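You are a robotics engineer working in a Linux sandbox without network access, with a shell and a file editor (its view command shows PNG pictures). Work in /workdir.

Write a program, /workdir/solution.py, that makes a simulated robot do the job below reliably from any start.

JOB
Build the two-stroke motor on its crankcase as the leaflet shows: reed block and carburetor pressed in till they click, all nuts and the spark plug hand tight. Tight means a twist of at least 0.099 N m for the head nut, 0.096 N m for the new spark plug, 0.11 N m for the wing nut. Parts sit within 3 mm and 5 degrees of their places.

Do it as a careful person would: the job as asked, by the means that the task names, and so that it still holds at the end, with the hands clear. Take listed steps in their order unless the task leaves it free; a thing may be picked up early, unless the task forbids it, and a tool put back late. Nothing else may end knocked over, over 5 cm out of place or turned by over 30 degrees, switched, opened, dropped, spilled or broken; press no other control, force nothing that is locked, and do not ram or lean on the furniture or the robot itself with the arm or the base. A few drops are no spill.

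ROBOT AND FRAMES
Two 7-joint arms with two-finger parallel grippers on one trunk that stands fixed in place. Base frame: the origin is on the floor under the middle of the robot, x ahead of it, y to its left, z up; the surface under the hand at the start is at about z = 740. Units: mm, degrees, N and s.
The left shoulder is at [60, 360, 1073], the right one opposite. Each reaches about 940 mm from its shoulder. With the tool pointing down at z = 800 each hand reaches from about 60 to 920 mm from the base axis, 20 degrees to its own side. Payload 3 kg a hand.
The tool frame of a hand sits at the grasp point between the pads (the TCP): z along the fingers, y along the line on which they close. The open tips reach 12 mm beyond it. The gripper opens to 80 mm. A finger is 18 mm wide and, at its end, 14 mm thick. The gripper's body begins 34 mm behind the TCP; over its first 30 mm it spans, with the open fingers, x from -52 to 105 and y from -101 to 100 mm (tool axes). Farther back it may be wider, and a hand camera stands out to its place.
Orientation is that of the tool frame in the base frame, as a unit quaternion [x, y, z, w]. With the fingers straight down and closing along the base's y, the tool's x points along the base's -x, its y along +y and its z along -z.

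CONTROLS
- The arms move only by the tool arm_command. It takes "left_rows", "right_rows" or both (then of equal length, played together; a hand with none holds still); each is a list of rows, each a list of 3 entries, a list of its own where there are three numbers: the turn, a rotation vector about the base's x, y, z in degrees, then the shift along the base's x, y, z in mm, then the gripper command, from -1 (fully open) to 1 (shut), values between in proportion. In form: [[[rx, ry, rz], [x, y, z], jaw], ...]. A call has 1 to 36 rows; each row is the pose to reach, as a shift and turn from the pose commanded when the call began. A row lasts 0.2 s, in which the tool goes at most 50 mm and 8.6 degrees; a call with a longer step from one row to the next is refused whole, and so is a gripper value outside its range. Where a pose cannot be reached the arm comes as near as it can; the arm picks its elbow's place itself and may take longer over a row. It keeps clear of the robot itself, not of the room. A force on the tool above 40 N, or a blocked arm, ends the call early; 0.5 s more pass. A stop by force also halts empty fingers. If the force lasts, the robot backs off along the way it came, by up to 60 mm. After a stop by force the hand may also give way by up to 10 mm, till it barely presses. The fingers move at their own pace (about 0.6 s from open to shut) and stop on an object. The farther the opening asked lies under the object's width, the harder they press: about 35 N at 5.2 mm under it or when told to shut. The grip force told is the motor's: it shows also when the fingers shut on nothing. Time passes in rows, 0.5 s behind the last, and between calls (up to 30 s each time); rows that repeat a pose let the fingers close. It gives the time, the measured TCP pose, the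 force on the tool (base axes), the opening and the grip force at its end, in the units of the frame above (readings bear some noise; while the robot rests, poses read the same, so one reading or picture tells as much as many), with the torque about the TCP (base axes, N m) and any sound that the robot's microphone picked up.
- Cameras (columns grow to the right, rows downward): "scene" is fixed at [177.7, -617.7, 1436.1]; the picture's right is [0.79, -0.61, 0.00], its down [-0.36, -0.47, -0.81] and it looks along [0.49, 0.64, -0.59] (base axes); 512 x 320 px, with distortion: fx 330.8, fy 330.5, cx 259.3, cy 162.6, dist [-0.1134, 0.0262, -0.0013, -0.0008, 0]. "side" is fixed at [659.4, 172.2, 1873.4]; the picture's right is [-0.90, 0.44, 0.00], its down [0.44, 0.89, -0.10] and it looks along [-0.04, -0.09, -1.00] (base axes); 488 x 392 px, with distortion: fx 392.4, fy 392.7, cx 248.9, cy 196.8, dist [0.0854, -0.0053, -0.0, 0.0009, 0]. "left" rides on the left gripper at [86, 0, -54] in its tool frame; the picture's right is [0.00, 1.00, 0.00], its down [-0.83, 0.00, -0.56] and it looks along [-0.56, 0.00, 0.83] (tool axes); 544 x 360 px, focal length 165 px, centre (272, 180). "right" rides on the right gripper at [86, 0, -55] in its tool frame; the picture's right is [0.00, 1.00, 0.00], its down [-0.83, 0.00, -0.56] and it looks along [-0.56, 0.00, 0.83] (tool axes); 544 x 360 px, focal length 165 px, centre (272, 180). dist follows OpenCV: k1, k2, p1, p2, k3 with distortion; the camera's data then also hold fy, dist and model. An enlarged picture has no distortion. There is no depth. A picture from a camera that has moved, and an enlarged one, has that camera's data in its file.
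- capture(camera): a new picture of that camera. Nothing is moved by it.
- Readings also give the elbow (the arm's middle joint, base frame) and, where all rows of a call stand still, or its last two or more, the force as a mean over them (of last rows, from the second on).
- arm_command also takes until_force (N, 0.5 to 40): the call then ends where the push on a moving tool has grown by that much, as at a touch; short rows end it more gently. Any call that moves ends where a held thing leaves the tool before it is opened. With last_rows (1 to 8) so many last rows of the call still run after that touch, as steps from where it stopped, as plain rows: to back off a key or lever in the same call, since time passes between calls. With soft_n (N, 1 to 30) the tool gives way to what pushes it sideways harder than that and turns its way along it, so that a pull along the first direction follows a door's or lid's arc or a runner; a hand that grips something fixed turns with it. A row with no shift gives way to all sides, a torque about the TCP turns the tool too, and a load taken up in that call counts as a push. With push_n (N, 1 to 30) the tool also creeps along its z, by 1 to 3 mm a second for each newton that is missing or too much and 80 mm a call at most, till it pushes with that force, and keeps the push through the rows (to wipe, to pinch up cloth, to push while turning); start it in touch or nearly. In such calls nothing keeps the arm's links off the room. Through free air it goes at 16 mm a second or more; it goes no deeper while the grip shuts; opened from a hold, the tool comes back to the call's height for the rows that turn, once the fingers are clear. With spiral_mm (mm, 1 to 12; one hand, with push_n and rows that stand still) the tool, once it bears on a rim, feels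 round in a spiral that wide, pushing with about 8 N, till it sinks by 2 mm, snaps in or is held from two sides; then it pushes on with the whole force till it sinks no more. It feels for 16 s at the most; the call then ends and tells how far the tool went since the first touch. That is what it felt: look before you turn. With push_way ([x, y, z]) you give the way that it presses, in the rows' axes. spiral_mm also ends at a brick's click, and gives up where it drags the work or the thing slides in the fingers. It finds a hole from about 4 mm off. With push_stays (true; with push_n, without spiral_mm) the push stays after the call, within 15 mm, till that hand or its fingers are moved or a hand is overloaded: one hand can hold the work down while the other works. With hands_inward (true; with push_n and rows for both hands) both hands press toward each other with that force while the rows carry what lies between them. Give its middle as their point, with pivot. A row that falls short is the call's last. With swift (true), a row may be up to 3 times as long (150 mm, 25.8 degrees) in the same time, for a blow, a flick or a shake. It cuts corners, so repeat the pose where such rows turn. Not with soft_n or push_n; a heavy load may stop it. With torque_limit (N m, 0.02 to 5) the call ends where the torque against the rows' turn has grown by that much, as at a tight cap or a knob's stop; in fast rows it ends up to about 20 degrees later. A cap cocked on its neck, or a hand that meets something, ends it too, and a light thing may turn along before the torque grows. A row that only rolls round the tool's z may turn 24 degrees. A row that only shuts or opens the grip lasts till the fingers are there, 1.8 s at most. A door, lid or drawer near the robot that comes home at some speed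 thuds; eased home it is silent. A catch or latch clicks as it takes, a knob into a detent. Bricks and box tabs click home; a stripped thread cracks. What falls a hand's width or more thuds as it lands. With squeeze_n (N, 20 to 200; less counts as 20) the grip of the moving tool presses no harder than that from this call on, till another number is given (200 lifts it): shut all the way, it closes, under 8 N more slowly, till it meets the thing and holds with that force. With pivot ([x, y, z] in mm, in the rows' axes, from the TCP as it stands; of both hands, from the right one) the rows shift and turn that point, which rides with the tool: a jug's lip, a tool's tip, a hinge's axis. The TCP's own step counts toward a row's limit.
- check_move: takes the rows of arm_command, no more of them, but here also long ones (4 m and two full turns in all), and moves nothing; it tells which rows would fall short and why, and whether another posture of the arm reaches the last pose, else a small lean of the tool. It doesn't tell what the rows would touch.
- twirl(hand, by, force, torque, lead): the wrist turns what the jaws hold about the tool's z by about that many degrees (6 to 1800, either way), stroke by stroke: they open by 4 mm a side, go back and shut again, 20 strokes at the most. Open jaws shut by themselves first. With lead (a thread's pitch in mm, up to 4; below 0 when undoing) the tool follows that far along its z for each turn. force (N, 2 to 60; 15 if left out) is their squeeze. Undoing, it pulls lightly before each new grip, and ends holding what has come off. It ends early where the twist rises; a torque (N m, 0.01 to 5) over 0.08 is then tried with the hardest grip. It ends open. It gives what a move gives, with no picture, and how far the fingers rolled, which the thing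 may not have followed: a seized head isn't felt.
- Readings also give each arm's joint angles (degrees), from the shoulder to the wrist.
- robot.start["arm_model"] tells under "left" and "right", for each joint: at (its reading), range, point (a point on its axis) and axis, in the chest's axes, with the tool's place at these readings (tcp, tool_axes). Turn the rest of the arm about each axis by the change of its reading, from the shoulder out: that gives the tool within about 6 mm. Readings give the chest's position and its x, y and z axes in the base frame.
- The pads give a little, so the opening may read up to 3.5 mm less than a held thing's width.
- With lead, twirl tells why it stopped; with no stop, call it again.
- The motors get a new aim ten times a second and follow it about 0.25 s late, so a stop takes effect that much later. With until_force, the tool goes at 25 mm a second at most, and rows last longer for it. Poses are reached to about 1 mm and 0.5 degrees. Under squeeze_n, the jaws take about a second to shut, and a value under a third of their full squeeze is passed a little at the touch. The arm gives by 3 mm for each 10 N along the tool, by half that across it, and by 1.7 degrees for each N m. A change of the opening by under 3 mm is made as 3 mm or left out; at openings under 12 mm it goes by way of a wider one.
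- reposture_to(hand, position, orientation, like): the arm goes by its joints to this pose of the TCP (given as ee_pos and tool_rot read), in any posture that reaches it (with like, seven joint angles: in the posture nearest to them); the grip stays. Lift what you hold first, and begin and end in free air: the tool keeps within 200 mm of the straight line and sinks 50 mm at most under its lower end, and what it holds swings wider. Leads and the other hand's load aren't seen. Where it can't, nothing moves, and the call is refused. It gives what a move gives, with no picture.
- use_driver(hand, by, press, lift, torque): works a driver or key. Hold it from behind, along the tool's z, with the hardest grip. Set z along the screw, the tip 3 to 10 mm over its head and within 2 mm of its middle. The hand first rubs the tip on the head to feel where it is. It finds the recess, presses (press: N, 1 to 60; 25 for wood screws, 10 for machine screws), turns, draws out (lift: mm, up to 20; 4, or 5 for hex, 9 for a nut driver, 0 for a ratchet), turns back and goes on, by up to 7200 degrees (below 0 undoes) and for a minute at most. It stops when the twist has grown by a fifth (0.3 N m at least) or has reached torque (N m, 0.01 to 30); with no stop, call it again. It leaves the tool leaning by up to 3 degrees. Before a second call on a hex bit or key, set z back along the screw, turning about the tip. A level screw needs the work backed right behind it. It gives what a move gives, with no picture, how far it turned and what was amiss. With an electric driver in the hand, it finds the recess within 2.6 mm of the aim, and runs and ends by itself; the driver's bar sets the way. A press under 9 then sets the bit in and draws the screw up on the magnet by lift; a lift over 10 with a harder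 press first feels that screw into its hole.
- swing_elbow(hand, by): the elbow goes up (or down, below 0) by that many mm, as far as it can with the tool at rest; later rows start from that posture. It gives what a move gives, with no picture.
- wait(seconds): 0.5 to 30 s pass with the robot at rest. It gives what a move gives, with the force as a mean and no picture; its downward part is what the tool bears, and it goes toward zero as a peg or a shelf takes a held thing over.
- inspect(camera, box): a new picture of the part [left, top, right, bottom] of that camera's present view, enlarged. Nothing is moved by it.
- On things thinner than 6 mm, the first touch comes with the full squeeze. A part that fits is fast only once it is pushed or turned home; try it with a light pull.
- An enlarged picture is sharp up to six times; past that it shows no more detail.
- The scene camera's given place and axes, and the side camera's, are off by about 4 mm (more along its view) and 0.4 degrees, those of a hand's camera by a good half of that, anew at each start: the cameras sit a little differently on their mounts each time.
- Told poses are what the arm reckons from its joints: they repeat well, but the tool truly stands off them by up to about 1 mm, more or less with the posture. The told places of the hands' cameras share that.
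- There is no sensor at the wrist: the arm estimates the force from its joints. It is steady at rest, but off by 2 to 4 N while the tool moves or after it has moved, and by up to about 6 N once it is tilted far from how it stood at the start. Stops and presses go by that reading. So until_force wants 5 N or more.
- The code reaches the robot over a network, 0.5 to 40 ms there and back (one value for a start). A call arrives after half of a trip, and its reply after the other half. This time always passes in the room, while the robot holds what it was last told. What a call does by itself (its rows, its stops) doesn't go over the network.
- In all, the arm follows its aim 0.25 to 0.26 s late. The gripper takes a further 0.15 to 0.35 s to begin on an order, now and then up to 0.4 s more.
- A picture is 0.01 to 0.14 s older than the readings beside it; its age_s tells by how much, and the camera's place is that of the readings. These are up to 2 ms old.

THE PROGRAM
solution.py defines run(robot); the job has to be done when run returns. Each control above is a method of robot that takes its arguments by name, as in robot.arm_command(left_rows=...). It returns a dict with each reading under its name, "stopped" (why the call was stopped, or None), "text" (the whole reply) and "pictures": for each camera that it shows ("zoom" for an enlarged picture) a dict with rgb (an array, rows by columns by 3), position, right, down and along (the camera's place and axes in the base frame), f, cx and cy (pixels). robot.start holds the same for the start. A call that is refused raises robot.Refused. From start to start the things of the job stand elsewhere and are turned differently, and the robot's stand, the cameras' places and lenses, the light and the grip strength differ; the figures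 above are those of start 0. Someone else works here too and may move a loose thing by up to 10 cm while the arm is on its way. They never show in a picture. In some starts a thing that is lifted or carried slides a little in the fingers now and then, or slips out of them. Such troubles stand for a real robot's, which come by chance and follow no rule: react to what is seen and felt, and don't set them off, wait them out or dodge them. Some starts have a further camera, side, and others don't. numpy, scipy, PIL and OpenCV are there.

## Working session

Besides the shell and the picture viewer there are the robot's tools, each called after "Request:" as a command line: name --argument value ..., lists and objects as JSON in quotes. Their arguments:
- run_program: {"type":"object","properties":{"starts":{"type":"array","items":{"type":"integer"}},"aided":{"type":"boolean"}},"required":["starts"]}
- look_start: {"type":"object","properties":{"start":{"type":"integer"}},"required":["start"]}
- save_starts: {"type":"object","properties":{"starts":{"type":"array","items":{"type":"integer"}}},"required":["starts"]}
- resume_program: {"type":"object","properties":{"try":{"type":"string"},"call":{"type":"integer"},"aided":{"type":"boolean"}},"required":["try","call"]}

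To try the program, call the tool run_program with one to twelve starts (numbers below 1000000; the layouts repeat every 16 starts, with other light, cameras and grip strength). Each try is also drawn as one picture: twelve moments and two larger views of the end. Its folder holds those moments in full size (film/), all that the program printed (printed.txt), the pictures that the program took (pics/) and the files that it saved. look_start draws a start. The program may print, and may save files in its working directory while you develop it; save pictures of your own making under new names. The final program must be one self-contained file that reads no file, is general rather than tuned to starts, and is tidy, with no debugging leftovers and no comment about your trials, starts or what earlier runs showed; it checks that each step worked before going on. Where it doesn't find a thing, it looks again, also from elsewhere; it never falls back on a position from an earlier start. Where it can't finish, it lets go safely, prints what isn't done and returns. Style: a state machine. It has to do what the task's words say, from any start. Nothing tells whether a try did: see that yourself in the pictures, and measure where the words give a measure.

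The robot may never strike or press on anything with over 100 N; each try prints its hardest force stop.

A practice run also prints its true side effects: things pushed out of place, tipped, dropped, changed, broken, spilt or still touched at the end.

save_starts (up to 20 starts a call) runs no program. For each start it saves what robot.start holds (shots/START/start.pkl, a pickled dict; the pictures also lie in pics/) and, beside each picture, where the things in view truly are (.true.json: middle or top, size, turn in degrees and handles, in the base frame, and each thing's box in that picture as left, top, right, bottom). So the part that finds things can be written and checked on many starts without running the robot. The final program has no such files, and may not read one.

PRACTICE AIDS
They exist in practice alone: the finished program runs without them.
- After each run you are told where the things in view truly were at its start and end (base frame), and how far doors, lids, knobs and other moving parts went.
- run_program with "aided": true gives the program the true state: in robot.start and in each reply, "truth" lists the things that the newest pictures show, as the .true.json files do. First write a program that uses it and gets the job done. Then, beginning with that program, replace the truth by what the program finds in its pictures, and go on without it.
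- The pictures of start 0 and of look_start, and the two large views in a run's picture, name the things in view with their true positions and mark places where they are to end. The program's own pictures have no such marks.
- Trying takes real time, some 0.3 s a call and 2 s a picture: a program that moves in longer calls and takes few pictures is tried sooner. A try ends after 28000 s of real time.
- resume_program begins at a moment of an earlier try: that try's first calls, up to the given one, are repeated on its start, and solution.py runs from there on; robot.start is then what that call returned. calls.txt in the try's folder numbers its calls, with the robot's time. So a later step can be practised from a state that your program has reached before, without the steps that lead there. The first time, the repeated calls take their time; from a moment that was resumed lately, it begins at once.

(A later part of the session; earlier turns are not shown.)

```bash
cd /workdir; cat dev/p5b_find.py; cat dev/x_dev.py
```

```text
# ---------------------------------------------------------------- finding things

def lying(shape, shift, rise, turn):
    """A spread for a thing that stands level."""
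    return np.array([shift, shift, rise, 0.01, 0.01, turn if shape.period else 0.01])


def has_tint(view, kind, pose):
    tint = kind.tint
    if tint is None:
        return True
    spots = apply(pose, ring(tint.radius, tint.height)[:, :3])
    spots = spots[view.frames(spots) & view.unhidden(spots)]
    if len(spots) < 4:
        return True
    red, green, blue = np.median(np.log(view.colour(spots) + 8), axis=0)
    return tint.red[0] < red - green < tint.red[1] and tint.yellow[0] < green - blue < tint.yellow[1]


def sightings(view, shape, area, height, count, yaw=0.0, span=360.0, ground=None):
    """The likeliest poses of a level shape at this height, or so high over the ground, within the area (its two
    corners), as (clarity, pose)."""
    step = shape.step if ground else max(shape.step, min(shape.radius / 12, 3.0))
    half = min(60, (area[1][0] - area[0][0]) / 2)
    marks = [np.arange(low + half, high + half - 1, 2 * half) for low, high in zip(*area)]
    found = [peak for x, y in itertools.product(*marks)
             for peak in peaks(view, shape, frame((x, y, height), yaw), half + step, step, span, min(count, 3), ground)]
    found = [(pose, blur_for(view, pose[:3, 3], step)) for _, pose in sorted(found, key=lambda peak: -peak[0])[:count]]
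    poses = [fit([view], shape, pose, lying(shape, 4, 0.02, 8), (2 * blur, blur, 3, 2, 1.5) if ground else (3, 2, 1.5))
             for pose, blur in found]
    return sorted(((clarity(view, shape, pose, bool(ground)) or 0.0, pose) for pose in poses), key=lambda seen: -seen[0])


def best_sighting(views, shape, area, height, span):
    """The clearest sighting of a thing whose x axis points to the robot's right, give or take half the span."""
    return max((seen for view in views for seen in sightings(view, shape, area, height, 2, -90, span)), key=lambda seen: seen[0])


def things_seen(view, area, bench, kind, count, ground):
    """Sightings of a kind of part, at the height at which it is laid out, as (score, thing).
    One that would float over the ground or sink into it scores less."""
    gaps = ((clear, pose, ground.headroom(pose[None, :3, 3])[0])
            for clear, pose in sightings(view, kind.shape, area, bench + kind.rest, count + 5))
    return [(clear - 0.2 * (abs(gap) > 5), Thing(kind, pose)) for clear, pose, gap in gaps
            if clear > kind.clear and gap > -30 and has_tint(view, kind, pose)]


def strays_seen(view, area, bench, part, ground):
    """Sightings of a part, standing or fallen over, on any even ground that is in plain view, as (score, thing)."""
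    seen = things_seen(view, area, bench, part, 1, ground) if part.rest else []
    for kind in (part, *(kind for kind in FALLEN if kind.upright is part)):
        for clear, pose in sightings(view, kind.shape, area, bench - kind.foot, 20, ground=ground):
            around = ground.rise(apply(pose, ring(min(kind.shape.radius, 9) + 2, 0)[:, :3]))
            sight = np.linspace(pose[:3, 3] + 10 * UP, view.eye, 60)
            if clear > kind.clear and ground.headroom(sight)[0] > 0 and has_tint(view, kind, pose):
                seen.append((clear - 0.03 * np.median(np.abs(bench + around - kind.foot - pose[2, 3])), Thing(kind, pose)))
    return seen


def exhaust_shown(view, pose):
    """Above zero where the view shows the cylinder's exhaust at this pose, below where it shows that it is missing."""
    return match(view, EXHAUST, pose, square(1, 1), 1.2).max() - 0.2 * view.seen(EXHAUST, pose)[1]


def apart(first, second):
    reach = max(first.kind.shape.radius, second.kind.shape.radius)
    return norm((first.pose - second.pose)[:2, 3]) > 0.8 * reach


def room_for(part, things, wanted):
    return sum(thing.kind.part is part for thing in things) < wanted.count(part)


def sort_out(seen, wanted):
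    """Of sighted things, clearest first, those that don't stand in another's place, as many of a kind as wanted."""
    chosen = []
    for _, thing in sorted(seen, key=lambda one: -one[0]):
        if room_for(thing.kind.part, chosen, wanted) and all(apart(thing, other) for other in chosen):
            chosen.append(thing)
    return chosen


# ================================================================ dev hooks
import pickle, time, sys, base64, zlib, builtins, traceback
np.set_printoptions(precision=2, suppress=True, linewidth=200)
_log = []
_n = [0]
def log(*a):
    _log.append(f'[{_n[0]}] ' + ' '.join(str(x) for x in a))
    with open('log.txt', 'a') as f: f.write(_log[-1] + '\n')
def note(*a): log('  NOTE', *[round(x, 2) if isinstance(x, float) else x for x in a])
def print(*a):
    log('PRINT', *a); builtins.print(f'[{_n[0]}]', *a)
def desc(p): return f'({p[0,3]:.2f},{p[1,3]:.2f},{p[2,3]:.2f}) y{yaw_of(p):.1f} t{tilt_of(p):.1f}'
class Proxy:
    def __init__(s, r): s.r = r; s.start = r.start; s.Refused = r.Refused; s.truth = None
    def __getattr__(s, name):
        def call(**kw):
            r = getattr(s.r, name)(**kw); _n[0] += 1
            if r.get('truth'): s.truth = r['truth']
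            if name == 'inspect' and 'heard' in r['text']: log('    inspect', re.findall('heard:.*', r['text']))
            if name != 'inspect':
                side = 'left' if 'left_rows' in kw or kw.get('hand') == 'left' else 'right'
                opts = {k: v for k, v in kw.items() if not k.endswith('rows') and k != 'hand'}
                extra = [l for l in r['text'].split('\n') if not l.startswith(('left', 'right', 'time', 'chest'))]
                if side + '_ee_pos' in r:
                    log('   ', name[:5], side[0], len(kw.get(side + '_rows', ())), opts or '', r[side + '_ee_pos'], 'F', r[side + '_wrist_force'], 'M', r[side + '_moment'], 'gap', r[side + '_finger_gap'], r[side + '_finger_force'], 't', r['time'], ' '.join(extra)[:400])
            return r
        return call
SHAPES = {k: v for k, v in list(globals().items()) if isinstance(v, Shape)}
KINDS = {k.name: k for k, _ in STEPS} | {f'F{i}': k for i, k in enumerate(FALLEN)}
SHAPES |= {f'F{i}': k.shape for i, k in enumerate(FALLEN)}
def kname(k): return next(n for n, v in KINDS.items() if v is k)
def sname(shape): return next((k for k, v in SHAPES.items() if v is shape), '?')
def keep(v): return dict(rgb=v.rgb.astype(np.uint8), pose=v.pose, f=v.focal, centre=v.centre, blockers=[(s.half, s.corner, s.pose) for s in v.blockers])
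_fit = fit
_k = [0]
def show(views, shape, pose, out, who):
    cl = [round(clarity(v, shape, out) or 0, 2) for v in views]
    _k[0] += 1
    log('  fit', _k[0], who, sname(shape), desc(out), 'moved', np.r_[(out - pose)[:3, 3], turn_between(pose, out)], cl)
    v = views[-1]
    if v.size[0] <= 1100:
        im = np.ascontiguousarray(v.rgb[:, :, ::-1].astype(np.uint8))
        e, _ = v.seen(shape, out)
        for q in v.outline(e)[1]: cv2.circle(im, tuple(np.round(q * 16).astype(int)), 14, (0, 255, 0), -1, cv2.LINE_AA, 4)
        cv2.imwrite(f'f{_k[0]:03d}_{_n[0]}_{who[:6]}.jpg', im)
def fit(views, shape, pose, spread, *a, **kw):
    out = _fit(views, shape, pose, spread, *a, **kw)
    who = sys._getframe(1).f_code.co_name
    if who not in ('sightings', '<listcomp>', 'track', '<genexpr>'): show(views, shape, pose, out, who)
    return out
_track = track
def track(view, shape, poses, *a, **kw):
    out = _track(view, shape, poses, *a, **kw)
    show([view], shape, poses[0], out[0], sys._getframe(1).f_code.co_name)
    return out
QUIET = False
_look = Hand.look
def look(self, *a, **kw):
    v = _look(self, *a, **kw)
    with open('views.pkl', 'ab') as f:
        d = keep(v); d['jpg'] = cv2.imencode('.jpg', d.pop('rgb')[:, :, ::-1], [1, 97, cv2.IMWRITE_JPEG_SAMPLING_FACTOR, cv2.IMWRITE_JPEG_SAMPLING_FACTOR_444])[1].tobytes(); pickle.dump((_n[0], self.side, v.tool, self.gap, d), f)
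    return v
Hand.look = look
def dump(b):
    th = lambda L: [(kname(t.kind), t.pose) for t in L]
    d = dict(n=_n[0], engine=[b.engine[h] for h in b.hands], fixtures={sname(s): p for s, p in b.fixtures.items()}, loose=th(b.loose), fitted=th(b.fitted), surveys=b.surveys, sounds=b.sounds,
             hands=[(h.correction, h.asked_gap, h.offset, h.mount) for h in b.hands])
    pickle.dump(d, open(f'state_{_n[0]}.pkl', 'wb'))
def restore(robot, d):
    first = pickle.loads(zlib.decompress(base64.b64decode(FIRST)))
    for s in ('left', 'right'): first['pictures'][s]['rgb'] = np.zeros((360, 544, 3), np.uint8)
    now = robot.start; robot.start = first
    b = Builder(robot); _n[0] = d['n']
    now = robot.r.wait(seconds=0.5); _n[0] += 1
    for h, e, c in zip(b.hands, d['engine'], d['hands']): h.reading = now; h.aim = h.pose; h.correction, h.asked_gap, h.offset, h.mount = c; b.engine[h] = e
    b.fixtures = {SHAPES[k]: p for k, p in d['fixtures'].items()}
    b.loose = [Thing(KINDS[k], p) for k, p in d['loose']]; b.fitted = [Thing(KINDS[k], p) for k, p in d['fitted']]; b.surveys = d['surveys']
    b.sounds[:] = d.get('sounds', ['snap'] * sum(t.kind.finish == 'press' for t in b.fitted))
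    for h in b.hands: h.calibrated = True
    return b
def _wrap(name):
    f = getattr(Builder, name)
    def g(self):
        if name == 'choose':
            dump(self)
            if len(self.fitted) >= STOP_AT: return None
        log(name.upper(), (self.step[0].name if len(self.fitted) < len(STEPS) else ''), len(self.fitted))
        if name == 'recover':
            for cam in ('scene', (self.plan.hand.side if self.plan else 'right')): self.hands[0].robot.capture(camera=cam); tr(self, self.step[0].name.split()[-1][:5])
        nm = self.step[0].name.split()[-1][:5]
        r = f(self)
        if name == 'choose' and self.plan:
            p = self.plan; log('  plan', p.hand.side, round(p.cost), desc(p.thing.pose), 'hold', desc(p.hold @ frame(pitch=180)), 'rock', p.rock, 'yaw', p.yaw, 'rel', round(p.release, 1), 'spot', p.spot is not None and desc(p.spot), kname(p.thing.kind), '->', kname(p.becomes), p.grip.width, 'grounded' * p.grounded, 'makeshift' * p.grip.makeshift)
        if name == 'verify': tr(self, nm)
        if name == 'survey': log('  found', len(self.loose), [(t.kind.name, t.pose[:2, 3].round()) for t in self.loose] if len(self.loose) != len(STEPS) - len(self.fitted) else '')
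        return r
    g.__name__ = name
    setattr(Builder, name, g)
for _name in STATES.split(): _wrap(_name)
_run = run
def run(robot):
    robot = Proxy(robot); t = time.time()
    try:
        if STATE is None:
            d = {k: v for k, v in robot.start.items() if k not in ('pictures', 'truth')}
            d['pictures'] = {s: {k: v for k, v in robot.start['pictures'][s].items() if k != 'rgb'} for s in ('left', 'right')}
            pickle.dump(d, open('first.pkl', 'wb'))
            _run(robot)
        else:
            open('first.pkl', 'wb').write(zlib.decompress(base64.b64decode(FIRST)))
            b = restore(robot, pickle.loads(zlib.decompress(base64.b64decode(STATE))))
            Builder.__init__ = lambda self, r: self.__dict__.update(b.__dict__)
            Builder.find_crankcase = EXPERIMENT if 'EXPERIMENT' in globals() else lambda self: self.choose
            _run(robot)
    except Exception:
        print(traceback.format_exc()[-900:])
    log('END', round(time.time() - t))
def tr(self,*names):
    t=self.hands[0].robot.truth or []
    log('TRUTH',*[(x['name'],x['centre'],x['yaw'],x['tilt'],x['foot_top_z']) for x in t if any(n in x['name'] for n in names)])
def TT(self,hand):
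    tr(self,'wing','carb','reed','cover')
```

```bash
cd /workdir; sed -n 1,345p dev/p6_job.py
```

```text
# ---------------------------------------------------------------- the job

HOVER = 75.0
WORK_AREA = ((560, -360), (920, 360))
CALIBRATION_POSES = ((0, 0), (0, 75), (30, 0), (0, -75), (0, -150), (35, -160))
SURVEY_SHIFTS = ((0, 0), (-60, 110), (70, -90), (60, 130), (-80, -100))
SEARCH_ROLLS = (0, -130, 80)
ENGINE_BOX = [(x, y, z) for x, z in ((-50, 0), (135, 0), (-32, 95), (32, 95)) for y in (-38, 38)]
MAX_SETBACKS, MAX_STAGES, MAX_PRESSES = 8, 70, 3
SEATED = 2.6
TWIST = 0.16
WING_TRAVEL, WING_PITCH, WING_STROKE = 5.0, 0.8, 24.0
FORK_GAP, FORK_PLAY, FORK_STOP = 9.0, 18.0, 0.1

# Where fingertips can press the push fits home once a part is on: their gap, and the height over the part's seat.
PRESS_POINTS = {REED_BLOCK: (16, 21), CARB: (12, 42), WING: (38, 0)}


class Setback(Exception):
    """A stage didn't work out, but may on another go."""


class Stuck(Exception):
    """The job can't go on."""


def around(shape, pose, border):
    points = apply(pose, shape.edges[:, :3])
    return np.vstack([points + border * way for way in np.vstack([np.eye(3), -np.eye(3)])[[0, 1, 3, 4]]])


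def surely(stop):
    if stop:
        raise Setback(stop)


class Builder:
    """The state machine: each state is a method that does one stage and returns the state that follows."""

    def __init__(self, robot):
        self.sounds = []
        self.hands = [Hand(robot, side, self.sounds) for side in ("left", "right")]
        self.engine, self.fixtures, self.lost = {}, {}, {}
        self.loose, self.fitted, self.failed_plans = [], [], []
        self.plan = self.held = None
        self.thread_left = WING_TRAVEL
        self.stages = self.setbacks = self.surveys = self.searches = self.presses = self.torque_stops = self.slips = 0

    def run(self):
        state = self.find_crankcase
        while state is not None:
            self.stages += 1
            try:
                state = state()
            except (Setback, Stuck) as why:
                print(f"{self.step[0].name}: {why}")
                self.setbacks += 1
                state = self.give_up if isinstance(why, Stuck) or self.setbacks > MAX_SETBACKS else self.recover
            if self.stages == MAX_STAGES:
                state = self.give_up

    # What is known

    @property
    def step(self):
        return STEPS[min(len(self.fitted), len(STEPS) - 1)]

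    @property
    def wanted(self):
        return [kind for kind, _ in STEPS[len(self.fitted):]]

    def bench(self, hand):
        return self.engine[hand][2, 3] - DECK_HEIGHT

    def motor_solids(self, hand):
        return [solid.placed(self.engine[hand]) for solid in self.motor().solids]

    def motor(self):
        """The crankcase and what is on it as one shape."""
        edges = [moved_edges(thing.kind.shape.edges, thing.pose) for thing in self.fitted if thing.kind.finish != "screw"]
        return Shape([CRANKCASE.edges, *edges],
                     CRANKCASE.solids + [solid for thing in self.fitted for solid in thing.solids], 360, 2.0, 0.1)

    def terrain(self, hand, things):
        """The bench with the motor, the fixtures and the given things on it."""
        solids = self.motor_solids(hand) + [solid for thing in things for solid in thing.solids]
        solids += [solid for shape, pose in self.fixtures.items() for solid in shape.placed(pose)]
        return Terrain(solids, min(map(self.bench, self.hands)) - 0.5)

    def others(self, thing):
        return [other for other in self.loose if other is not thing]

    def lose(self, thing, place):
        self.loose, self.lost[thing.kind.part] = self.others(thing), np.array([*place[:2], self.bench(self.hands[0])])

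    def missing(self):
        """The parts that have been lost and not seen since."""
        return [part for part in self.lost if room_for(part, self.loose, self.wanted)]

    def seat(self, hand):
        """Where the present step's part belongs."""
        return self.engine[hand] @ frame(self.step[1])

    def open_fits(self):
        """How many of the push fits up to the present step haven't clicked home, or have popped out again."""
        due = sum(kind.finish == "press" for kind, _ in STEPS[:len(self.fitted) + 1])
        return due - self.sounds.count("snap") + self.sounds.count("pop")

    @property
    def tight(self):
        """A single stop at the torque may be a chance snag; two in a row are the seat."""
        return self.torque_stops >= 2

    def holding(self):
        return self.held is not None and self.plan.hand.gap > self.plan.grip.width - self.plan.grip.give

    def check_hold(self):
        if not self.holding():
            raise Setback("it slipped out")

    def height(self):
        """How far the held part is above its seat."""
        hand = self.plan.hand
        return (hand.pose @ self.held @ inverse(self.plan.righting) - self.seat(hand))[2, 3]

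    def target(self, height):
        """The tool's pose that holds the part so high over where it is to go."""
        plan = self.plan
        seat = self.seat(plan.hand) if plan.spot is None else plan.spot
        wanted = shifted(seat @ frame(yaw=plan.yaw) @ plan.righting, height * UP)
        if plan.thing.kind.shape.period <= 60:
            wanted = frame(wanted[:3, 3], yaw_of(wanted @ plan.hold @ self.held))
        return wanted @ inverse(self.held)

    # Getting about

    def travel(self, hand, goal):
        """Takes the other hand out of the way, and this one to the goal."""
        for other in self.hands:
            if other is not hand and norm((other.pose - other.rest)[:3, 3]) > 20:
                self.cross(other, other.rest)
        self.cross(hand, goal)

    def cross(self, hand, goal):
        """Goes up, across and down to the goal, or as near above it as is safe."""
        laden = self.held is not None and hand is self.plan.hand
        terrain, start = self.terrain(hand, self.others(self.plan.thing if laden else None)), hand.pose

        def room(pose):
            below = terrain.headroom(apply(pose @ self.held, self.plan.thing.kind.shape.hull))[-1] if laden else math.inf
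            return min(below, headroom(hand, pose, FULL_GAP, terrain)[-1])

        def lifted(pose, height):
            return hand.within_reach(shifted(pose, (height - pose[2, 3]) * UP), 4)

        goal = shifted(goal, max(0.0, 3 - room(goal)) * UP)
        height = max(start[2, 3], goal[2, 3])
        level = hand.route(lifted(start, height), lifted(goal, height), 40)
        height += max(0.0, 15 - min(map(room, level)))
        surely(hand.move(lifted(start, height), lifted(goal, height), hand.within_reach(goal, 4)))

    def upright_at(self, place, gap):
        """The hand, and its upright pose, that get best to this place in the crankcase's frame."""
        terrain = self.terrain(self.hands[0], self.loose)
        ways = [(hand, frame(apply(self.engine[hand], place), yaw, 180)) for hand in self.hands for yaw in range(0, 360, 15)]
        return min(ways, key=lambda way: strain(way[0], shifted(way[1], 6 * UP), gap, terrain)[0])

    # Looking

    def register(self, hand):
        """Brings the hand's idea of the crankcase's place up to date."""
        top = self.seat(hand)[:3, 3] + (self.step[0].entry - 12) * UP
        view = hand.look(top + square(45, 45))
        if self.held is not None:
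            view.blockers += self.plan.thing.kind.shape.placed(view.tool @ self.held, 1.5)
        spread = np.array([0.1, 0.1, 0.05, 0.01, 0.01, 0.05])
        self.engine[hand] = fit([view], self.motor(), self.engine[hand], spread, (4, 3, 2, 1.5))

    def study_hold(self):
        """Looks where the part now lies in the fingers."""
        self.check_hold()
        plan = self.plan
        shape = plan.grip.held_shape or plan.thing.kind.shape
        view = plan.hand.look(around(shape, plan.hand.pose @ self.held, 5))
        step, small = 0.5 * shape.step, shape.radius < 10
        turn = min(6.0, math.degrees(2.5 * step / shape.radius))
        poses = [view.tool @ frame(pitch=turn * pitch, roll=turn * roll) @ self.held
                 for pitch in (0, -1, 1, -2, 2, -3, 3) for roll in (0, -1, 1)]
        shifts = grid(step, (0, 0) if small else (-4, 4), (-2.5, 2.5), (-3, 12))
        spread = np.array([0.1 if small else 1.0, 1, 3, 2, 2, 1.5 if shape.period else 0.01])
        pose, clear = track(view, shape, poses, shifts, step, spread, view.tool)
        held = inverse(view.tool) @ pose
        note("held", held[:3, 3], "slid", (held - self.held)[:3, 3], turn_between(self.held, held), clear)
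        if clear > 0.25:
            self.held = held

    def seen_on_guide(self, low, high):
        """The pose in which the present part is seen between these heights over its seat; None if it isn't."""
        hand, kind = self.plan.hand, self.step[0]
        seat = self.seat(hand) @ frame(yaw=self.plan.yaw)
        view = hand.look(np.vstack([around(kind.shape, shifted(seat, height * UP), 8) for height in (max(low, 0), high - 8)]))
        view.blockers += self.motor_solids(hand)
        turning = kind.finish in ("screw", "spin")
        poses = [turned(seat, yaw) for yaw in (yaw_steps(kind.shape, 0.8) if turning else [0])]
        found, clear = track(view, kind.shape, poses, grid(0.7, (0, 0), (0, 0), (low, high)), 0.7,
                             np.array([0.1, 0.1, high, 0.5, 0.5, 90 if turning else 1]), np.eye(4))
        note("verify", (inverse(seat) @ found)[:3, 3], turn_between(seat, found), clear)
        there = clear > 0.75 * kind.clear and (found - seat)[2, 3] > -SEATED and has_tint(view, kind, found)
        return found if there else None

    def wing_nut(self, height):
        """The wing nut's pose on its stud."""
        hand = self.plan.hand
        pose = frame(self.seat(hand)[:3, 3] + height * UP)
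        view = hand.look(around(WING_NUT, pose, 5))
        _, pose = peaks(view, WING_NUT, pose, 1, 0.5)[0]
        pose = fit([view], WING_NUT, pose, np.array([0.5, 0.5, 0.3, 0.01, 0.01, 10]), (4, 3, 2))
        note("wing nut", (pose - self.seat(hand))[:3, 3], yaw_of(pose), clarity(view, WING_NUT, pose))
        if (clarity(view, WING_NUT, pose) or 0) < 0.2:
            raise Setback("it isn't seen on its stud")
        return pose

    # The states: getting to know the bench

    def find_crankcase(self):
        views = [hand.first_view for hand in self.hands]
        for back, aside in SURVEY_SHIFTS:
            clear, pose = best_sighting(views, CRANKCASE, WORK_AREA, BENCH_HEIGHT + DECK_HEIGHT, 120)
            if clear > 0.3:
                break
            for hand in self.hands:
                hand.move(frame((520 + back, hand.sign * (260 + aside), 1130), pitch=187))
            corners = [(x, y, BENCH_HEIGHT) for x, y in itertools.product(*zip(*WORK_AREA))]
            views = [hand.look(corners, 2) for hand in self.hands]
        else:
            raise Stuck("the crankcase isn't in sight")
        self.engine = {hand: pose for hand in self.hands}
        behind = (pose[:2, 3] + (80, -120), pose[:2, 3] + (320, 360))
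        self.fixtures[LEAFLET] = best_sighting(views, LEAFLET, behind, BENCH_HEIGHT, 50)[1]
        return self.calibrate_cameras

    def calibrate_cameras(self):
        for hand in self.hands:
            poses, views = [], []
            for lean, roll in CALIBRATION_POSES:
                pose = hand.leaning(apply(self.engine[hand], (30, 0, 30)), lean, roll) @ frame((0, 0, -125))
                self.travel(hand, hand.within_reach(pose, 15))
                poses.append(hand.pose)
                views.append(hand.look(apply(self.engine[hand], ENGINE_BOX)))
            hand.settle_mount(poses, views)
            _, pose = peaks(views[0], CRANKCASE, self.engine[hand], 14, 2, 12)[0]
            hand.correction, self.engine[hand] = calibrate(views, CRANKCASE, pose)
            if np.median([clarity(view, CRANKCASE, self.engine[hand]) or 0 for view in views]) < 0.35:
                raise Stuck("the crankcase isn't where it seemed to be")
        return self.survey

    def survey(self):
        """Looks over both halves of the bench for the parts that are still to go on, each time from elsewhere."""
        back, aside = SURVEY_SHIFTS[self.surveys % len(SURVEY_SHIFTS)]
        sights = []
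        for hand in self.hands[::-1]:
            hand.asked_gap = FULL_GAP
            middle = self.engine[hand][:3, 3] + (5 + 0.7 * back, hand.sign * (250 + 0.7 * aside), -DECK_HEIGHT)
            pose = frame(pitch=187)
            self.travel(hand, shifted(pose, middle + (-90, hand.sign * 0.3 * aside, 380) - (pose @ hand.mount)[:3, 3]))
            view = hand.look(middle + [(x, y, 0) for x in (-235, 210) for y in (-235, 235)], 4)
            sights.append((view, (middle[:2] - 240, middle[:2] + 240), middle[2]))
        for shape in (BOARD, RACK):
            clear, pose = max((seen for view, area, bench in sights for seen in sightings(view, shape, area, bench, 3)),
                              key=lambda seen: seen[0])
            if clear > 0.5 and shape not in self.fixtures:
                self.fixtures[shape] = frame((*pose[:2, 3], min(map(self.bench, self.hands))), yaw_of(pose))
        wanted, ground = self.wanted, self.terrain(self.hands[0], [])
        seen = [(0.0, thing) for thing in self.loose]
        for sight, kind in itertools.product(sights, dict.fromkeys(wanted)):
            seen += things_seen(*sight, kind, wanted.count(kind), ground)
        self.loose = sort_out(seen, wanted)
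        self.surveys += 1
        return self.choose

    def strays(self, hand, part, pose, middle, half):
        """Looks from this pose for a part within `half` of the middle; tells the likeliest finds first."""
        self.travel(hand, pose)
        view = hand.look(middle + square(half, half) * 1.2, 4 if half > 100 else None)
        seen = strays_seen(view, (middle[:2] - half, middle[:2] + half), self.bench(hand), part, self.terrain(hand, []))
        engine = self.engine[hand]
        known = self.loose + [Thing(thing.kind, engine @ thing.pose) for thing in self.fitted if thing.kind is part]
        known += [Thing(HEAD_NUT, engine @ frame((*bolt, 0))) for bolt in BOLTS if part.shape.radius < 10]
        return sorted(((score, thing) for score, thing in seen if all(apart(thing, other) for other in known)),
                      key=lambda find: -find[0])

    def search(self):
        """Looks round the place where a part was lost, each time from elsewhere, and then closely at what it finds."""
        part = self.missing()[0]
        place = self.lost[part]
        hand = min(self.hands, key=lambda hand: norm(place - hand.shoulder))
        hand.asked_gap = FULL_GAP
        for roll in SEARCH_ROLLS:
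            over = place + (*SURVEY_SHIFTS[self.searches % len(SURVEY_SHIFTS)], 260)
            finds = self.strays(hand, part, hand.leaning(over, 0, roll), place, 120 if self.searches < 2 else 240)
            self.searches += 1
            for find in sort_out(finds, [part] * 3):
                middle = find.pose[:3, 3]
                close = self.strays(hand, part, hand.leaning(middle + 110 * UP, 0, roll), middle, find.kind.shape.radius + 12)
                note("stray", desc(find.pose), [(round(score, 2), desc(thing.pose), thing.kind.upright is None) for score, thing in close[:3]])
                if close and close[0][0] > part.clear:
                    self.loose.append(close[0][1])
                    self.searches = 0
                    return self.choose
        raise Setback(f"the {part.name} isn't in sight")

    # The states: fetching a part

    def choose(self):
        """Plans the present step, or first a move of a part to a handier place."""
        self.plan, self.torque_stops, self.thread_left = None, 0, WING_TRAVEL
        if len(self.fitted) == len(STEPS):
            return self.finish
        if self.missing():
            return self.search
        things = [thing for thing in self.loose if thing.kind.part is self.step[0]]
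        if not things:
            raise Setback("not found")
        direct = (plan for thing in things for plan in self.to_seat(thing, self.terrain(self.hands[0], self.others(thing))))
        self.plan = self.relay(self.soon_hemmed_in()) or self.cheapest(direct) or self.relay(things)
        if self.plan is None:
            raise Stuck("no hand can get at it")
        return self.approach

    def to_seat(self, thing, terrain):
        part = thing.kind.part
        rise = part.entry if part.finish == "screw" else 0.0
        yaws = range(0, 360, part.shape.period if part.shape.period > 60 else 15)
        for hand in self.hands:
            yield from plans_for(hand, thing, terrain, part, shifted(self.seat(hand), rise * UP), yaws, part.release, False)

    def to_spot(self, thing, terrain, becomes, spot, yaws=ALL_ROUND):
        spot = shifted(spot, -becomes.foot * UP)
        release = (0, 0) if becomes is thing.kind else (0, 6)
        for hand in self.hands:
            for plan in plans_for(hand, thing, terrain, becomes, spot, yaws, release, True):
                yield replace(plan, spot=spot)
```

```bash
cd /workdir; sed -n 346,680p dev/p6_job.py; cat dev/e2.py dev/ed.py dev/t20.py
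```

```text
    def cheapest(self, plans):
        return min(plans, key=lambda plan: plan.cost + 60 * sum(map(plan.resembles, self.failed_plans)), default=None)

    def soon_hemmed_in(self):
        """The later parts that no hand could take any more once the present one is on the motor."""
        hand, kind = self.hands[0], self.step[0]
        terrain = self.terrain(hand, [Thing(kind, self.seat(hand))])
        return [thing for thing in self.loose if thing.kind.part is not kind and thing.kind.rest != RACK_HEIGHT
                and not any(can_take(hand, thing, terrain) for hand in self.hands)]

    def relay(self, things):
        """A plan to set one of the things down on a bare place of the bench that both hands reach easily: upright if
        it can be, or else lying so that it can be taken on from there."""
        hand = self.hands[0]
        engine, bench = self.engine[hand], self.bench(hand)
        places = [np.array([engine[0, 3] - back, y, bench]) for back in range(110, 201, 15) for y in range(-400, 401, 20)]
        places.sort(key=lambda place: max(norm((place - hand.shoulder)[:2]) for hand in self.hands))
        for thing in things:
            terrain, kind, part = self.terrain(hand, self.others(thing)), thing.kind, thing.kind.part
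            patch = square(8, kind.shape.radius + 35) + UP
            for place in [place for place in places if terrain.headroom(place + patch)[-1] > 0][:24:4]:
                spot = frame(place, yaw_of(engine))
                plan = self.cheapest(self.to_spot(thing, terrain, part, spot)) if part.stands else None
                if plan is None and kind.upright:
                    laid = {yaw: Thing(kind, turned(spot, yaw)) for yaw in range(0, 360, 30)}
                    onward = {yaw: self.cheapest(self.to_seat(there, terrain))
                              or part.stands and self.cheapest(self.to_spot(there, terrain, part, spot)) for yaw, there in laid.items()}
                    plans = self.to_spot(thing, terrain, kind, spot, [yaw for yaw in laid if onward[yaw]])
                    plan = self.cheapest(replace(plan, cost=plan.cost + onward[plan.yaw].cost) for plan in plans)
                if plan:
                    return plan
        return None

    def approach(self):
        """Goes over the part and takes a close look at it."""
        plan = self.plan
        hand, thing, shape = plan.hand, plan.thing, plan.thing.kind.shape
        hand.asked_gap = FULL_GAP
        self.travel(hand, shifted(plan.grasp, HOVER * UP))
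        view = hand.look(np.vstack([around(shape, turned(thing.pose, yaw), 10) for yaw in (0, 180)]))
        _, pose = peaks(view, shape, thing.pose, 10, 0.6 * shape.step, 60 if shape.period == 60 else 24)[0]
        pose = fit([view], shape, pose, lying(shape, 3, 0.05, 8))
        if (clarity(view, shape, pose) or 0) < 0.8 * thing.kind.clear or not has_tint(view, thing.kind, pose):
            self.lose(thing, thing.pose[:3, 3])
            raise Setback(f"the {thing.kind.name} isn't where it was")
        thing.pose = pose
        if shape is CYLINDER and exhaust_shown(view, turned(pose, 180)) > exhaust_shown(view, pose):
            thing.pose = turned(pose, 180)
            self.setbacks += 1
            return self.choose
        return self.grip

    def grip(self):
        plan = self.plan
        hand, thing, shape = plan.hand, plan.thing, plan.thing.kind.shape
        hand.set_gap(plan.grip.open_gap)
        surely(hand.move(shifted(plan.grasp, 35 * UP), pace=20))
        stop = hand.move(shifted(plan.grasp, 2.5 * plan.grounded * UP), pace=4, until_force=10)
        if (hand.pose - plan.grasp)[2, 3] > 3 + 2.5 * plan.grounded:
            surely(stop)
        for tries_left in (1, 0):
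            view = hand.look(around(shape, thing.pose, 4))
            pose, clear = track(view, shape, [thing.pose], square(0.4 * shape.step, 3), 0.4 * shape.step,
                                lying(shape, 3, 2, 3), np.eye(4))
            if clear < 0.25:
                raise Setback("it isn't between the fingers")
            thing.pose = pose
            off = (plan.grasp - view.tool)[:3, 3] * (1, 1, 0)
            if norm(off) < 0.9 or not tries_left:
                break
            hand.move(shifted(hand.aim, off), until_force=8)
        looked_from, pressing = hand.pose, {}
        if plan.grounded and hand.move(shifted(hand.aim, -6 * UP), pace=1, until_force=6):
            pressing = {"push_n": 4, "push_way": (-UP).tolist()}
            hand.command([np.zeros(6)] * 3, **pressing)
        hand.set_gap(0, squeeze_n=plan.grip.squeeze, **pressing)
        if not -plan.grip.give < hand.gap - plan.grip.width < 2 + 0.4 * abs(plan.rock):
            raise Setback("the grip missed it")
        self.held = inverse(shifted(view.tool, plan.grounded * (hand.pose - looked_from)[2, 3] * UP)) @ thing.pose
        note("before", self.held[:3, 3], "plan", inverse(plan.hold)[:3, 3])
        self.held[1, 3] = (frame(roll=-plan.rock) @ inverse(plan.hold))[1, 3]
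        surely(hand.move(shifted(hand.pose, 25 * UP), pace=6))
        self.study_hold()
        return self.carry

    def carry(self):
        plan = self.plan
        self.travel(plan.hand, self.target(35 + plan.thing.kind.entry * (plan.spot is None)))
        self.study_hold()
        return self.insert if plan.spot is None else self.set_down

    def set_down(self):
        plan = self.plan
        hand, thing = plan.hand, plan.thing
        surely(hand.move(self.target(24), pace=12))
        hand.move(self.target(-3), pace=1.5, until_force=6)
        self.check_hold()
        pose = hand.pose @ self.held @ inverse(plan.righting)
        thing.kind, thing.pose = plan.becomes, frame((*pose[:2, 3], plan.spot[2, 3]), yaw_of(pose))
        self.let_go(40)
        return self.choose

    def let_go(self, rise):
        hand = self.plan.hand
        hand.set_gap(self.plan.grip.open_gap)
        self.held = None
        surely(hand.move(shifted(hand.pose, rise * UP), pace=10))

    # The states: fitting it

    def insert(self):
        """Threads the part onto its studs or into its hole, and lowers it as far as the hand may go."""
        plan = self.plan
        hand, kind = plan.hand, self.step[0]
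        self.register(hand)
        surely(hand.move(self.target(kind.entry + 8), pace=12))
        self.study_hold()
        surely(hand.move(self.target(kind.entry + 3), pace=3))
        room = headroom(hand, self.target(0), plan.grip.open_gap, self.terrain(hand, self.others(plan.thing)))[0]
        sunk = (inverse(plan.hold) - self.held)[2, 3] if kind.release[0] else 0.0
        plan.release = max(kind.release[0] + sunk, 1 - room, 0)
        bottom = plan.release or -2.0
        stop = hand.move(self.target(max(kind.entry - 6, bottom)), pace=0.8, until_force=6)
        self.check_hold()
        note("first down to", self.height(), stop is not None)
        if stop and self.height() > kind.entry - 1.8:
            hand.command([np.zeros(6)] * 2, push_n=9, spiral_mm=4, push_way=(-UP).tolist())
            self.check_hold()
            note("spiral to", self.height(), (hand.pose - self.target(0))[:2, 3])
            if self.height() > kind.entry - 1.8 and not hand.move(shifted(hand.aim, 8 * UP), pace=1, until_force=9):
                raise Setback("it doesn't find its way in")
        if kind.finish == "screw":
            return self.screw if kind is not SPARK_PLUG else self.release
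        if self.height() > bottom + 1:
            hand.move(shifted(hand.aim, (bottom - self.height()) * UP), pace=2, until_force=10)
            self.check_hold()
        note("down to", self.height(), "of", plan.release)
        if kind.finish == "press":
            hand.push_down(25)
        elif self.height() > plan.release + 2.5:
            raise Setback("it sticks on the way down")
        return self.release

    def release(self):
        self.let_go(35 + max(0.0, self.step[0].entry - self.plan.release))
        return self.verify

    def verify(self):
        """Looks whether the part is on its seat, and what it still needs."""
        plan = self.plan
        hand, kind = plan.hand, self.step[0]
        hand.set_gap(FULL_GAP)
        pose = self.seen_on_guide(-4, kind.entry + 3 if kind.finish != "drop" else 8)
        for roll in (-120, 20):
            if pose is None:
                self.travel(hand, hand.leaning(self.seat(hand)[:3, 3] + (kind.entry + 60) * UP, 0, roll))
                pose = self.seen_on_guide(-4, kind.entry + 3)
        if pose is None:
            self.lose(plan.thing, self.seat(hand)[:3, 3])
            self.plan = None
            raise Setback("it isn't on the motor")
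        plan.thing.kind, plan.thing.pose = kind, pose
        seated = (pose - self.seat(hand))[2, 3] < SEATED
        unclicked = self.open_fits() > 0 or kind.finish == "press" and not seated
        if kind in PRESS_POINTS and unclicked and self.presses < MAX_PRESSES:
            return self.press_home
        self.presses = 0
        if kind.finish == "screw" and not (self.tight and seated):
            return self.regrip
        if kind.finish == "spin" and not self.tight:
            return self.run_down
        if not seated:
            self.plan = None
            raise Setback("it isn't down on its seat")
        self.engine[hand] = shifted(self.engine[hand], 0.4 * (pose - self.seat(hand))[2, 3] * UP)
        self.loose.remove(plan.thing)
        self.fitted.append(Thing(kind, frame(self.step[1], plan.yaw)))
        self.stages, self.setbacks, self.failed_plans = 0, 0, []
        return self.choose

    def regrip(self):
        """Sets the open fingers upright round the hexagon of a part that stands in or on its thread."""
        plan, kind = self.plan, self.step[0]
        height = (plan.thing.pose - self.seat(plan.hand))[2, 3]
        tip, gap = (14, 28) if kind is SPARK_PLUG else (2, 25)
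        plan.hand, goal = self.upright_at(self.step[1] + (height + tip + TIP) * UP, gap)
        hand = plan.hand
        self.travel(hand, shifted(goal, 55 * UP))
        hand.set_gap(gap)
        self.register(hand)
        goal[:2, 3] = self.seat(hand)[:2, 3]
        surely(hand.move(goal, pace=4, until_force=8))
        if self.tight:
            hand.twirl(-360, lead=-1.0)
        return self.screw

    def twist(self, by, squeeze, **options):
        stop = self.plan.hand.twirl(by, squeeze, torque=TWIST, **options)
        self.torque_stops = self.torque_stops + 1 if "torque" in str(stop) else self.torque_stops if stop else 0
        return stop

    def screw(self):
        self.held, self.torque_stops = None, 0
        for _ in range(7):
            stop = self.twist(1800, 15, lead=1.0)
            if self.tight:
                return self.release
            if "torque" not in str(stop):
                surely(stop)
        raise Setback("it doesn't come tight")

    def press_home(self):
        """Presses on the topmost part with the fingertips, so that the push fits under it click."""
        gap, height = PRESS_POINTS[self.step[0]]
        hand, top = self.upright_at(self.step[1] + (height + TIP) * UP, gap)
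        self.plan.hand = hand
        self.travel(hand, shifted(top, 55 * UP))
        hand.set_gap(gap)
        hand.move(shifted(top, 4 * UP), pace=5, until_force=8)
        hand.push_down(25 + 3 * self.presses)
        self.presses += 1
        hand.move(shifted(top, 12 * UP), pace=3)
        hand.move(shifted(top, 55 * UP))
        return self.verify

    def stroke_from(self, height, yaw, least):
        """The tool's pose over the stud, at this yaw or its opposite, from which it can turn at least so far
        clockwise, and how far it can."""
        hand = self.plan.hand
        last = turned(hand.leaning(self.seat(hand)[:3, 3] + height * UP, 0, sum(hand.roll_range) / 2), -100)
        turn = (yaw - yaw_of(last) - least) % 180 + least
        return turned(last, turn), turn

    def run_down(self):
        """Runs the wing nut nearly down in the loose fork of the fingers: a firm grip would lever the carburetor out."""
        hand, nut = self.plan.hand, self.plan.thing
        self.thread_left = max(self.thread_left, (nut.pose - self.seat(hand))[2, 3] - 1.5)
        if self.thread_left < FORK_STOP + 0.05:
            return self.tighten
        self.travel(hand, self.stroke_from(self.thread_left + 22 + TIP, yaw_of(hand.pose), 0)[0])
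        hand.set_gap(FORK_GAP, squeeze_n=200)
        nut.pose = self.wing_nut(self.thread_left)
        while self.thread_left > FORK_STOP + 0.05:
            start, room = self.stroke_from(self.thread_left + 11 + TIP, yaw_of(nut.pose), FORK_PLAY + 10)
            turn = min(room - FORK_PLAY, 360 * (self.thread_left - FORK_STOP) / WING_PITCH)
            hand.settle(shifted(start, 11 * UP), 0.6)
            surely(hand.move(start, pace=3, until_force=6))
            hand.move(turned(start, -turn - FORK_PLAY))
            hand.move(shifted(hand.aim, 12 * UP), pace=6)
            before, nut.pose = nut.pose, self.wing_nut(self.thread_left - WING_PITCH * turn / 360)
            lag = (turn - yaw_of(before) + yaw_of(nut.pose) + 20) % 180 - 20
            note("turned by", turn - lag, "lag", lag)
            self.thread_left -= WING_PITCH * (turn - lag) / 360
            if lag > 15:
                break
        return self.tighten

    def tighten(self):
        """One short stroke on the wing nut, from a well-centred grip on the wings' ends or, if that slips, their faces."""
        hand, nut, height = self.plan.hand, self.plan.thing, max(0, self.thread_left)
        gap, tip, across, squeeze = (42, 6, 90, 40) if self.slips < 2 else (12, 9.8, 0, 15)
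        expected, open_fits = yaw_of(nut.pose), self.open_fits()
        self.travel(hand, self.stroke_from(height + 22 + TIP, expected + across, 45)[0])
        hand.set_gap(gap)
        seen = [self.wing_nut(height)]
        start, _ = self.stroke_from(height + tip + TIP, yaw_of(seen[0]) + across, 45)
        hand.move(shifted(start, (hand.pose - start)[2, 3] * UP))
        surely(hand.move(start, pace=4, until_force=8))
        seen.append(self.wing_nut(height))
        lags = [wrapped(yaw_of(pose) - expected, 180) for pose in seen]
        lag = float(np.median([0, *lags]))
        start = turned(start, lag - lags[0])
        start[:2, 3] = seen[-1][:2, 3]
        hand.settle(start, 0.25)
        turn = WING_STROKE / 3 if self.twist(WING_STROKE, squeeze) else WING_STROKE
        nut.pose = turned(nut.pose, lag - turn)
        self.thread_left -= WING_PITCH * (turn - lag) / 360
        self.slips += lag > 0.6 * WING_STROKE
        hand.set_gap(gap)
        TT(self, hand)
        surely(hand.move(shifted(hand.pose, 20 * UP)))
        return self.release if self.tight or self.open_fits() > max(0, open_fits) else self.tighten

    # The states: troubles and the end

    def recover(self):
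        """Backs away after a setback. A part that is still held gets another go, or is put back."""
        plan = self.plan
        if plan is None:
            return self.survey if LEAFLET in self.fixtures and self.hands[1].calibrated else self.calibrate_cameras
        hand = plan.hand
        if self.holding():
            if self.setbacks % 3 == 0:
                plan.put_back()
            return self.carry
        lost, self.held = self.held is not None, None
        if not lost:
            self.failed_plans.append(plan)
            hand.set_gap(max(hand.gap, plan.grip.open_gap))
        over_seat = plan.spot is None and norm((hand.pose - self.seat(hand))[:2, 3]) < 45
        hand.move(hand.within_reach(shifted(hand.pose, 50 * UP), 4), pace=15)
        if over_seat:
            return self.verify
        if lost:
            self.lose(plan.thing, (2 * hand.pose + plan.thing.pose)[:3, 3] / 3)
        self.plan = None
        return self.choose if lost else self.survey

    def give_up(self):
        if self.holding():
            hand = self.plan.hand
            self.plan.put_back()
            with contextlib.suppress(Setback):
                self.cross(hand, self.target(30))
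            hand.move(shifted(hand.pose, -250 * UP), pace=4, until_force=8)
            with contextlib.suppress(Setback):
                self.let_go(50)
        print("Not done:", ", ".join(kind.name for kind in self.wanted))
        return self.finish

    def finish(self):
        self.held = None
        for hand in self.hands if self.engine else ():
            with contextlib.suppress(Setback):
                self.cross(hand, hand.rest)
        if len(self.fitted) == len(STEPS):
            print("The motor is built." if self.open_fits() <= 0 else "Not done: a push fit hasn't clicked home.")
        return None


def run(robot):
    Builder(robot).run()

def full_truth(self):
    t=self.hands[0].robot.truth or []
    return t
def drop_all(self):
    dump(self)
    rng=np.random.default_rng(1)
    order=['head nut']*4+['wing nut','spark plug','reed block','carburetor','base gasket','head gasket','washer','washer','filter cover','filter dish','pleated filter','cylinder head','cylinder']
    done=[]; h0=self.hands[0]; E=self.engine[h0]; bench=self.bench(h0); R=[]
    for name in order:
        thing=next((t for t in self.loose if t.kind.name==name and t not in done),None)
        if thing is None: continue
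        done.append(thing)
        try:
            terrain=self.terrain(h0,self.others(thing))
            plans=[p for h in self.hands for p in plans_for(h,thing,terrain,thing.pose,(0,0))]
            if not plans: log('no plan',name); continue
            self.plan=plan=min(plans,key=lambda p:p.cost); hand=plan.hand
            if self.approach()!=self.grip:
                self.plan=plan=min((p for h in self.hands for p in plans_for(h,thing,terrain,thing.pose,(0,0))),key=lambda p:p.cost); hand=plan.hand; self.approach()
            self.grip()
            mid=0.5*(thing.pose[:3,3]+E[:3,3]); mid[2]=bench
            spots=[np.array([x,y,bench]) for x in range(560,800,15) for y in range(-400,420,15)]
            spots.sort(key=lambda s:norm(s-mid))
            patch=square(8,thing.kind.shape.radius+22)+UP
            s=next(s for s in spots if terrain.headroom(s+patch)[-1]>0 and hand.spare_reach(shifted(hand.pose,s+(0,0,210)-hand.pose[:3,3]))>5)
            goal=shifted(hand.pose,s+(0,0,210)-hand.pose[:3,3])
            v=unit((E[:3,3]-thing.pose[:3,3])*(1,1,0))
            self.travel(hand,shifted(goal,-25*v))
            hand.asked_gap=80; hand.command([np.r_[v*12*k,0,0,0] for k in range(1,6)]); self.held=None
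            hand.send('wait',seconds=2)
            view=hand.look([s+d for d in square(90,90)])
            T=[x for x in hand.robot.truth if name.split()[-1] in x['name']]
            x=min(T,key=lambda x:norm(np.array(x['centre'])-s)) if T else None
            log('DROP',name,s.round(),x and (x['name'],x['centre'],x['yaw'],x['tilt'],x['foot_top_z']))
            if x and x['centre'][2]>700:
                c=np.array(x['centre'],float); thing.pose=frame((c[0],c[1],bench-thing.kind.shape.hull[:,2].min()),x['yaw']); ns=[]
                for roll in (0,-120):
                    self.travel(hand,hand.leaning(c+(0,0,85),0,roll))
                    hand.look([c+d for d in square(max(25,thing.kind.shape.radius+30),55)]+[c+(25,25,0),c-(25,25,0)]); ns.append(_n[0])
                R.append((name,x,ns))
        except (Setback,StopIteration) as why:
            log('failed',name,why); self.held=None; self.plan.hand.set_gap(80); self.plan.hand.move(shifted(self.plan.hand.pose,50*UP))
    pickle.dump(R,open('drops.pkl','wb'))
    self.plan=None; self.held=None
    for k in (1,2):
        back, aside = SURVEY_SHIFTS[k]
        for hand in self.hands[::-1]:
            middle = self.engine[hand][:3, 3] + (5 + 0.7 * back, hand.sign * (250 + 0.7 * aside), -DECK_HEIGHT) if k==1 else self.engine[hand][:3, 3] + (-40, hand.sign*170, -DECK_HEIGHT)
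            pose = frame(pitch=187)
            self.travel(hand, shifted(pose, middle + (-90, 0, 380) - (pose @ hand.mount)[:3, 3]))
            hand.look(middle + [(x, y, 0) for x in (-235, 210) for y in (-235, 235)], 4); log('SURVEYVIEW',hand.side,middle)
    self.finish(); dump(self)
    import resource; log('RSS',resource.getrusage(resource.RUSAGE_SELF).ru_maxrss)
Builder.choose=drop_all
def sub(p,a,b):
    p='/workdir/dev/'+p+'.py'; s=open(p).read(); assert s.count(a)==1,(p,a,s.count(a)); open(p,'w').write(s.replace(a,b))
def cut(p,a,b,new):
    """replace from the start of a up to (not including) b"""
    p='/workdir/dev/'+p+'.py'; s=open(p).read(); assert s.count(a)==1,(p,a,s.count(a)); i=s.index(a); j=s.index(b,i+1) if b else len(s); open(p,'w').write(s[:i]+new+s[j:])
exec(open('/workdir/dev/lib3.py').read())
ims=[]
parts=[KN[n] for n in sys.argv[2].split(',')]
for s in sys.argv[1].split(','):
    run=f'047_start{s}'; L=load_views('/workdir/runs/'+run); b=builder(run,43); h=b.hands[1]; g=b.terrain(h,[])
    sv=[(int(re.match(r'\[(\d+)',l)[1]),np.array(l.split('[')[2].strip(']\n').split(),float)) for l in open(f'/workdir/runs/{run}/log.txt') if 'SURVEYVIEW' in l]
    n,mid=sv[int(sys.argv[3]) if len(sys.argv)>3 else 2]; v=mkview(L[n][3])
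    for part in parts:
        t=time.time(); seen=strays_seen(v,(mid[:2]-240,mid[:2]+240),mid[2],part,g); seen.sort(key=lambda x:-x[0])
        print(s,part.name,round(time.time()-t),[(round(float(c),2),[k for k,q in KN.items() if q is th.kind][0][:4],*th.pose[:3,3].round().astype(int).tolist()) for c,th in seen[:6]])
        for c,th in seen[:2]:
            im=overlay(v,th.kind.shape,th.pose,2.0,flip=False); px=v.project(th.pose[:3,3])*2
            im=cv2.getRectSubPix(im,(300,300),tuple(map(float,px))); cv2.putText(im,f'{s} {part.name[:5]} {c:.2f}',(5,20),0,.6,(0,0,255),2); ims.append(im)
tile(ims,6,sys.argv[4] if len(sys.argv)>4 else '/tmp/a.png')
```

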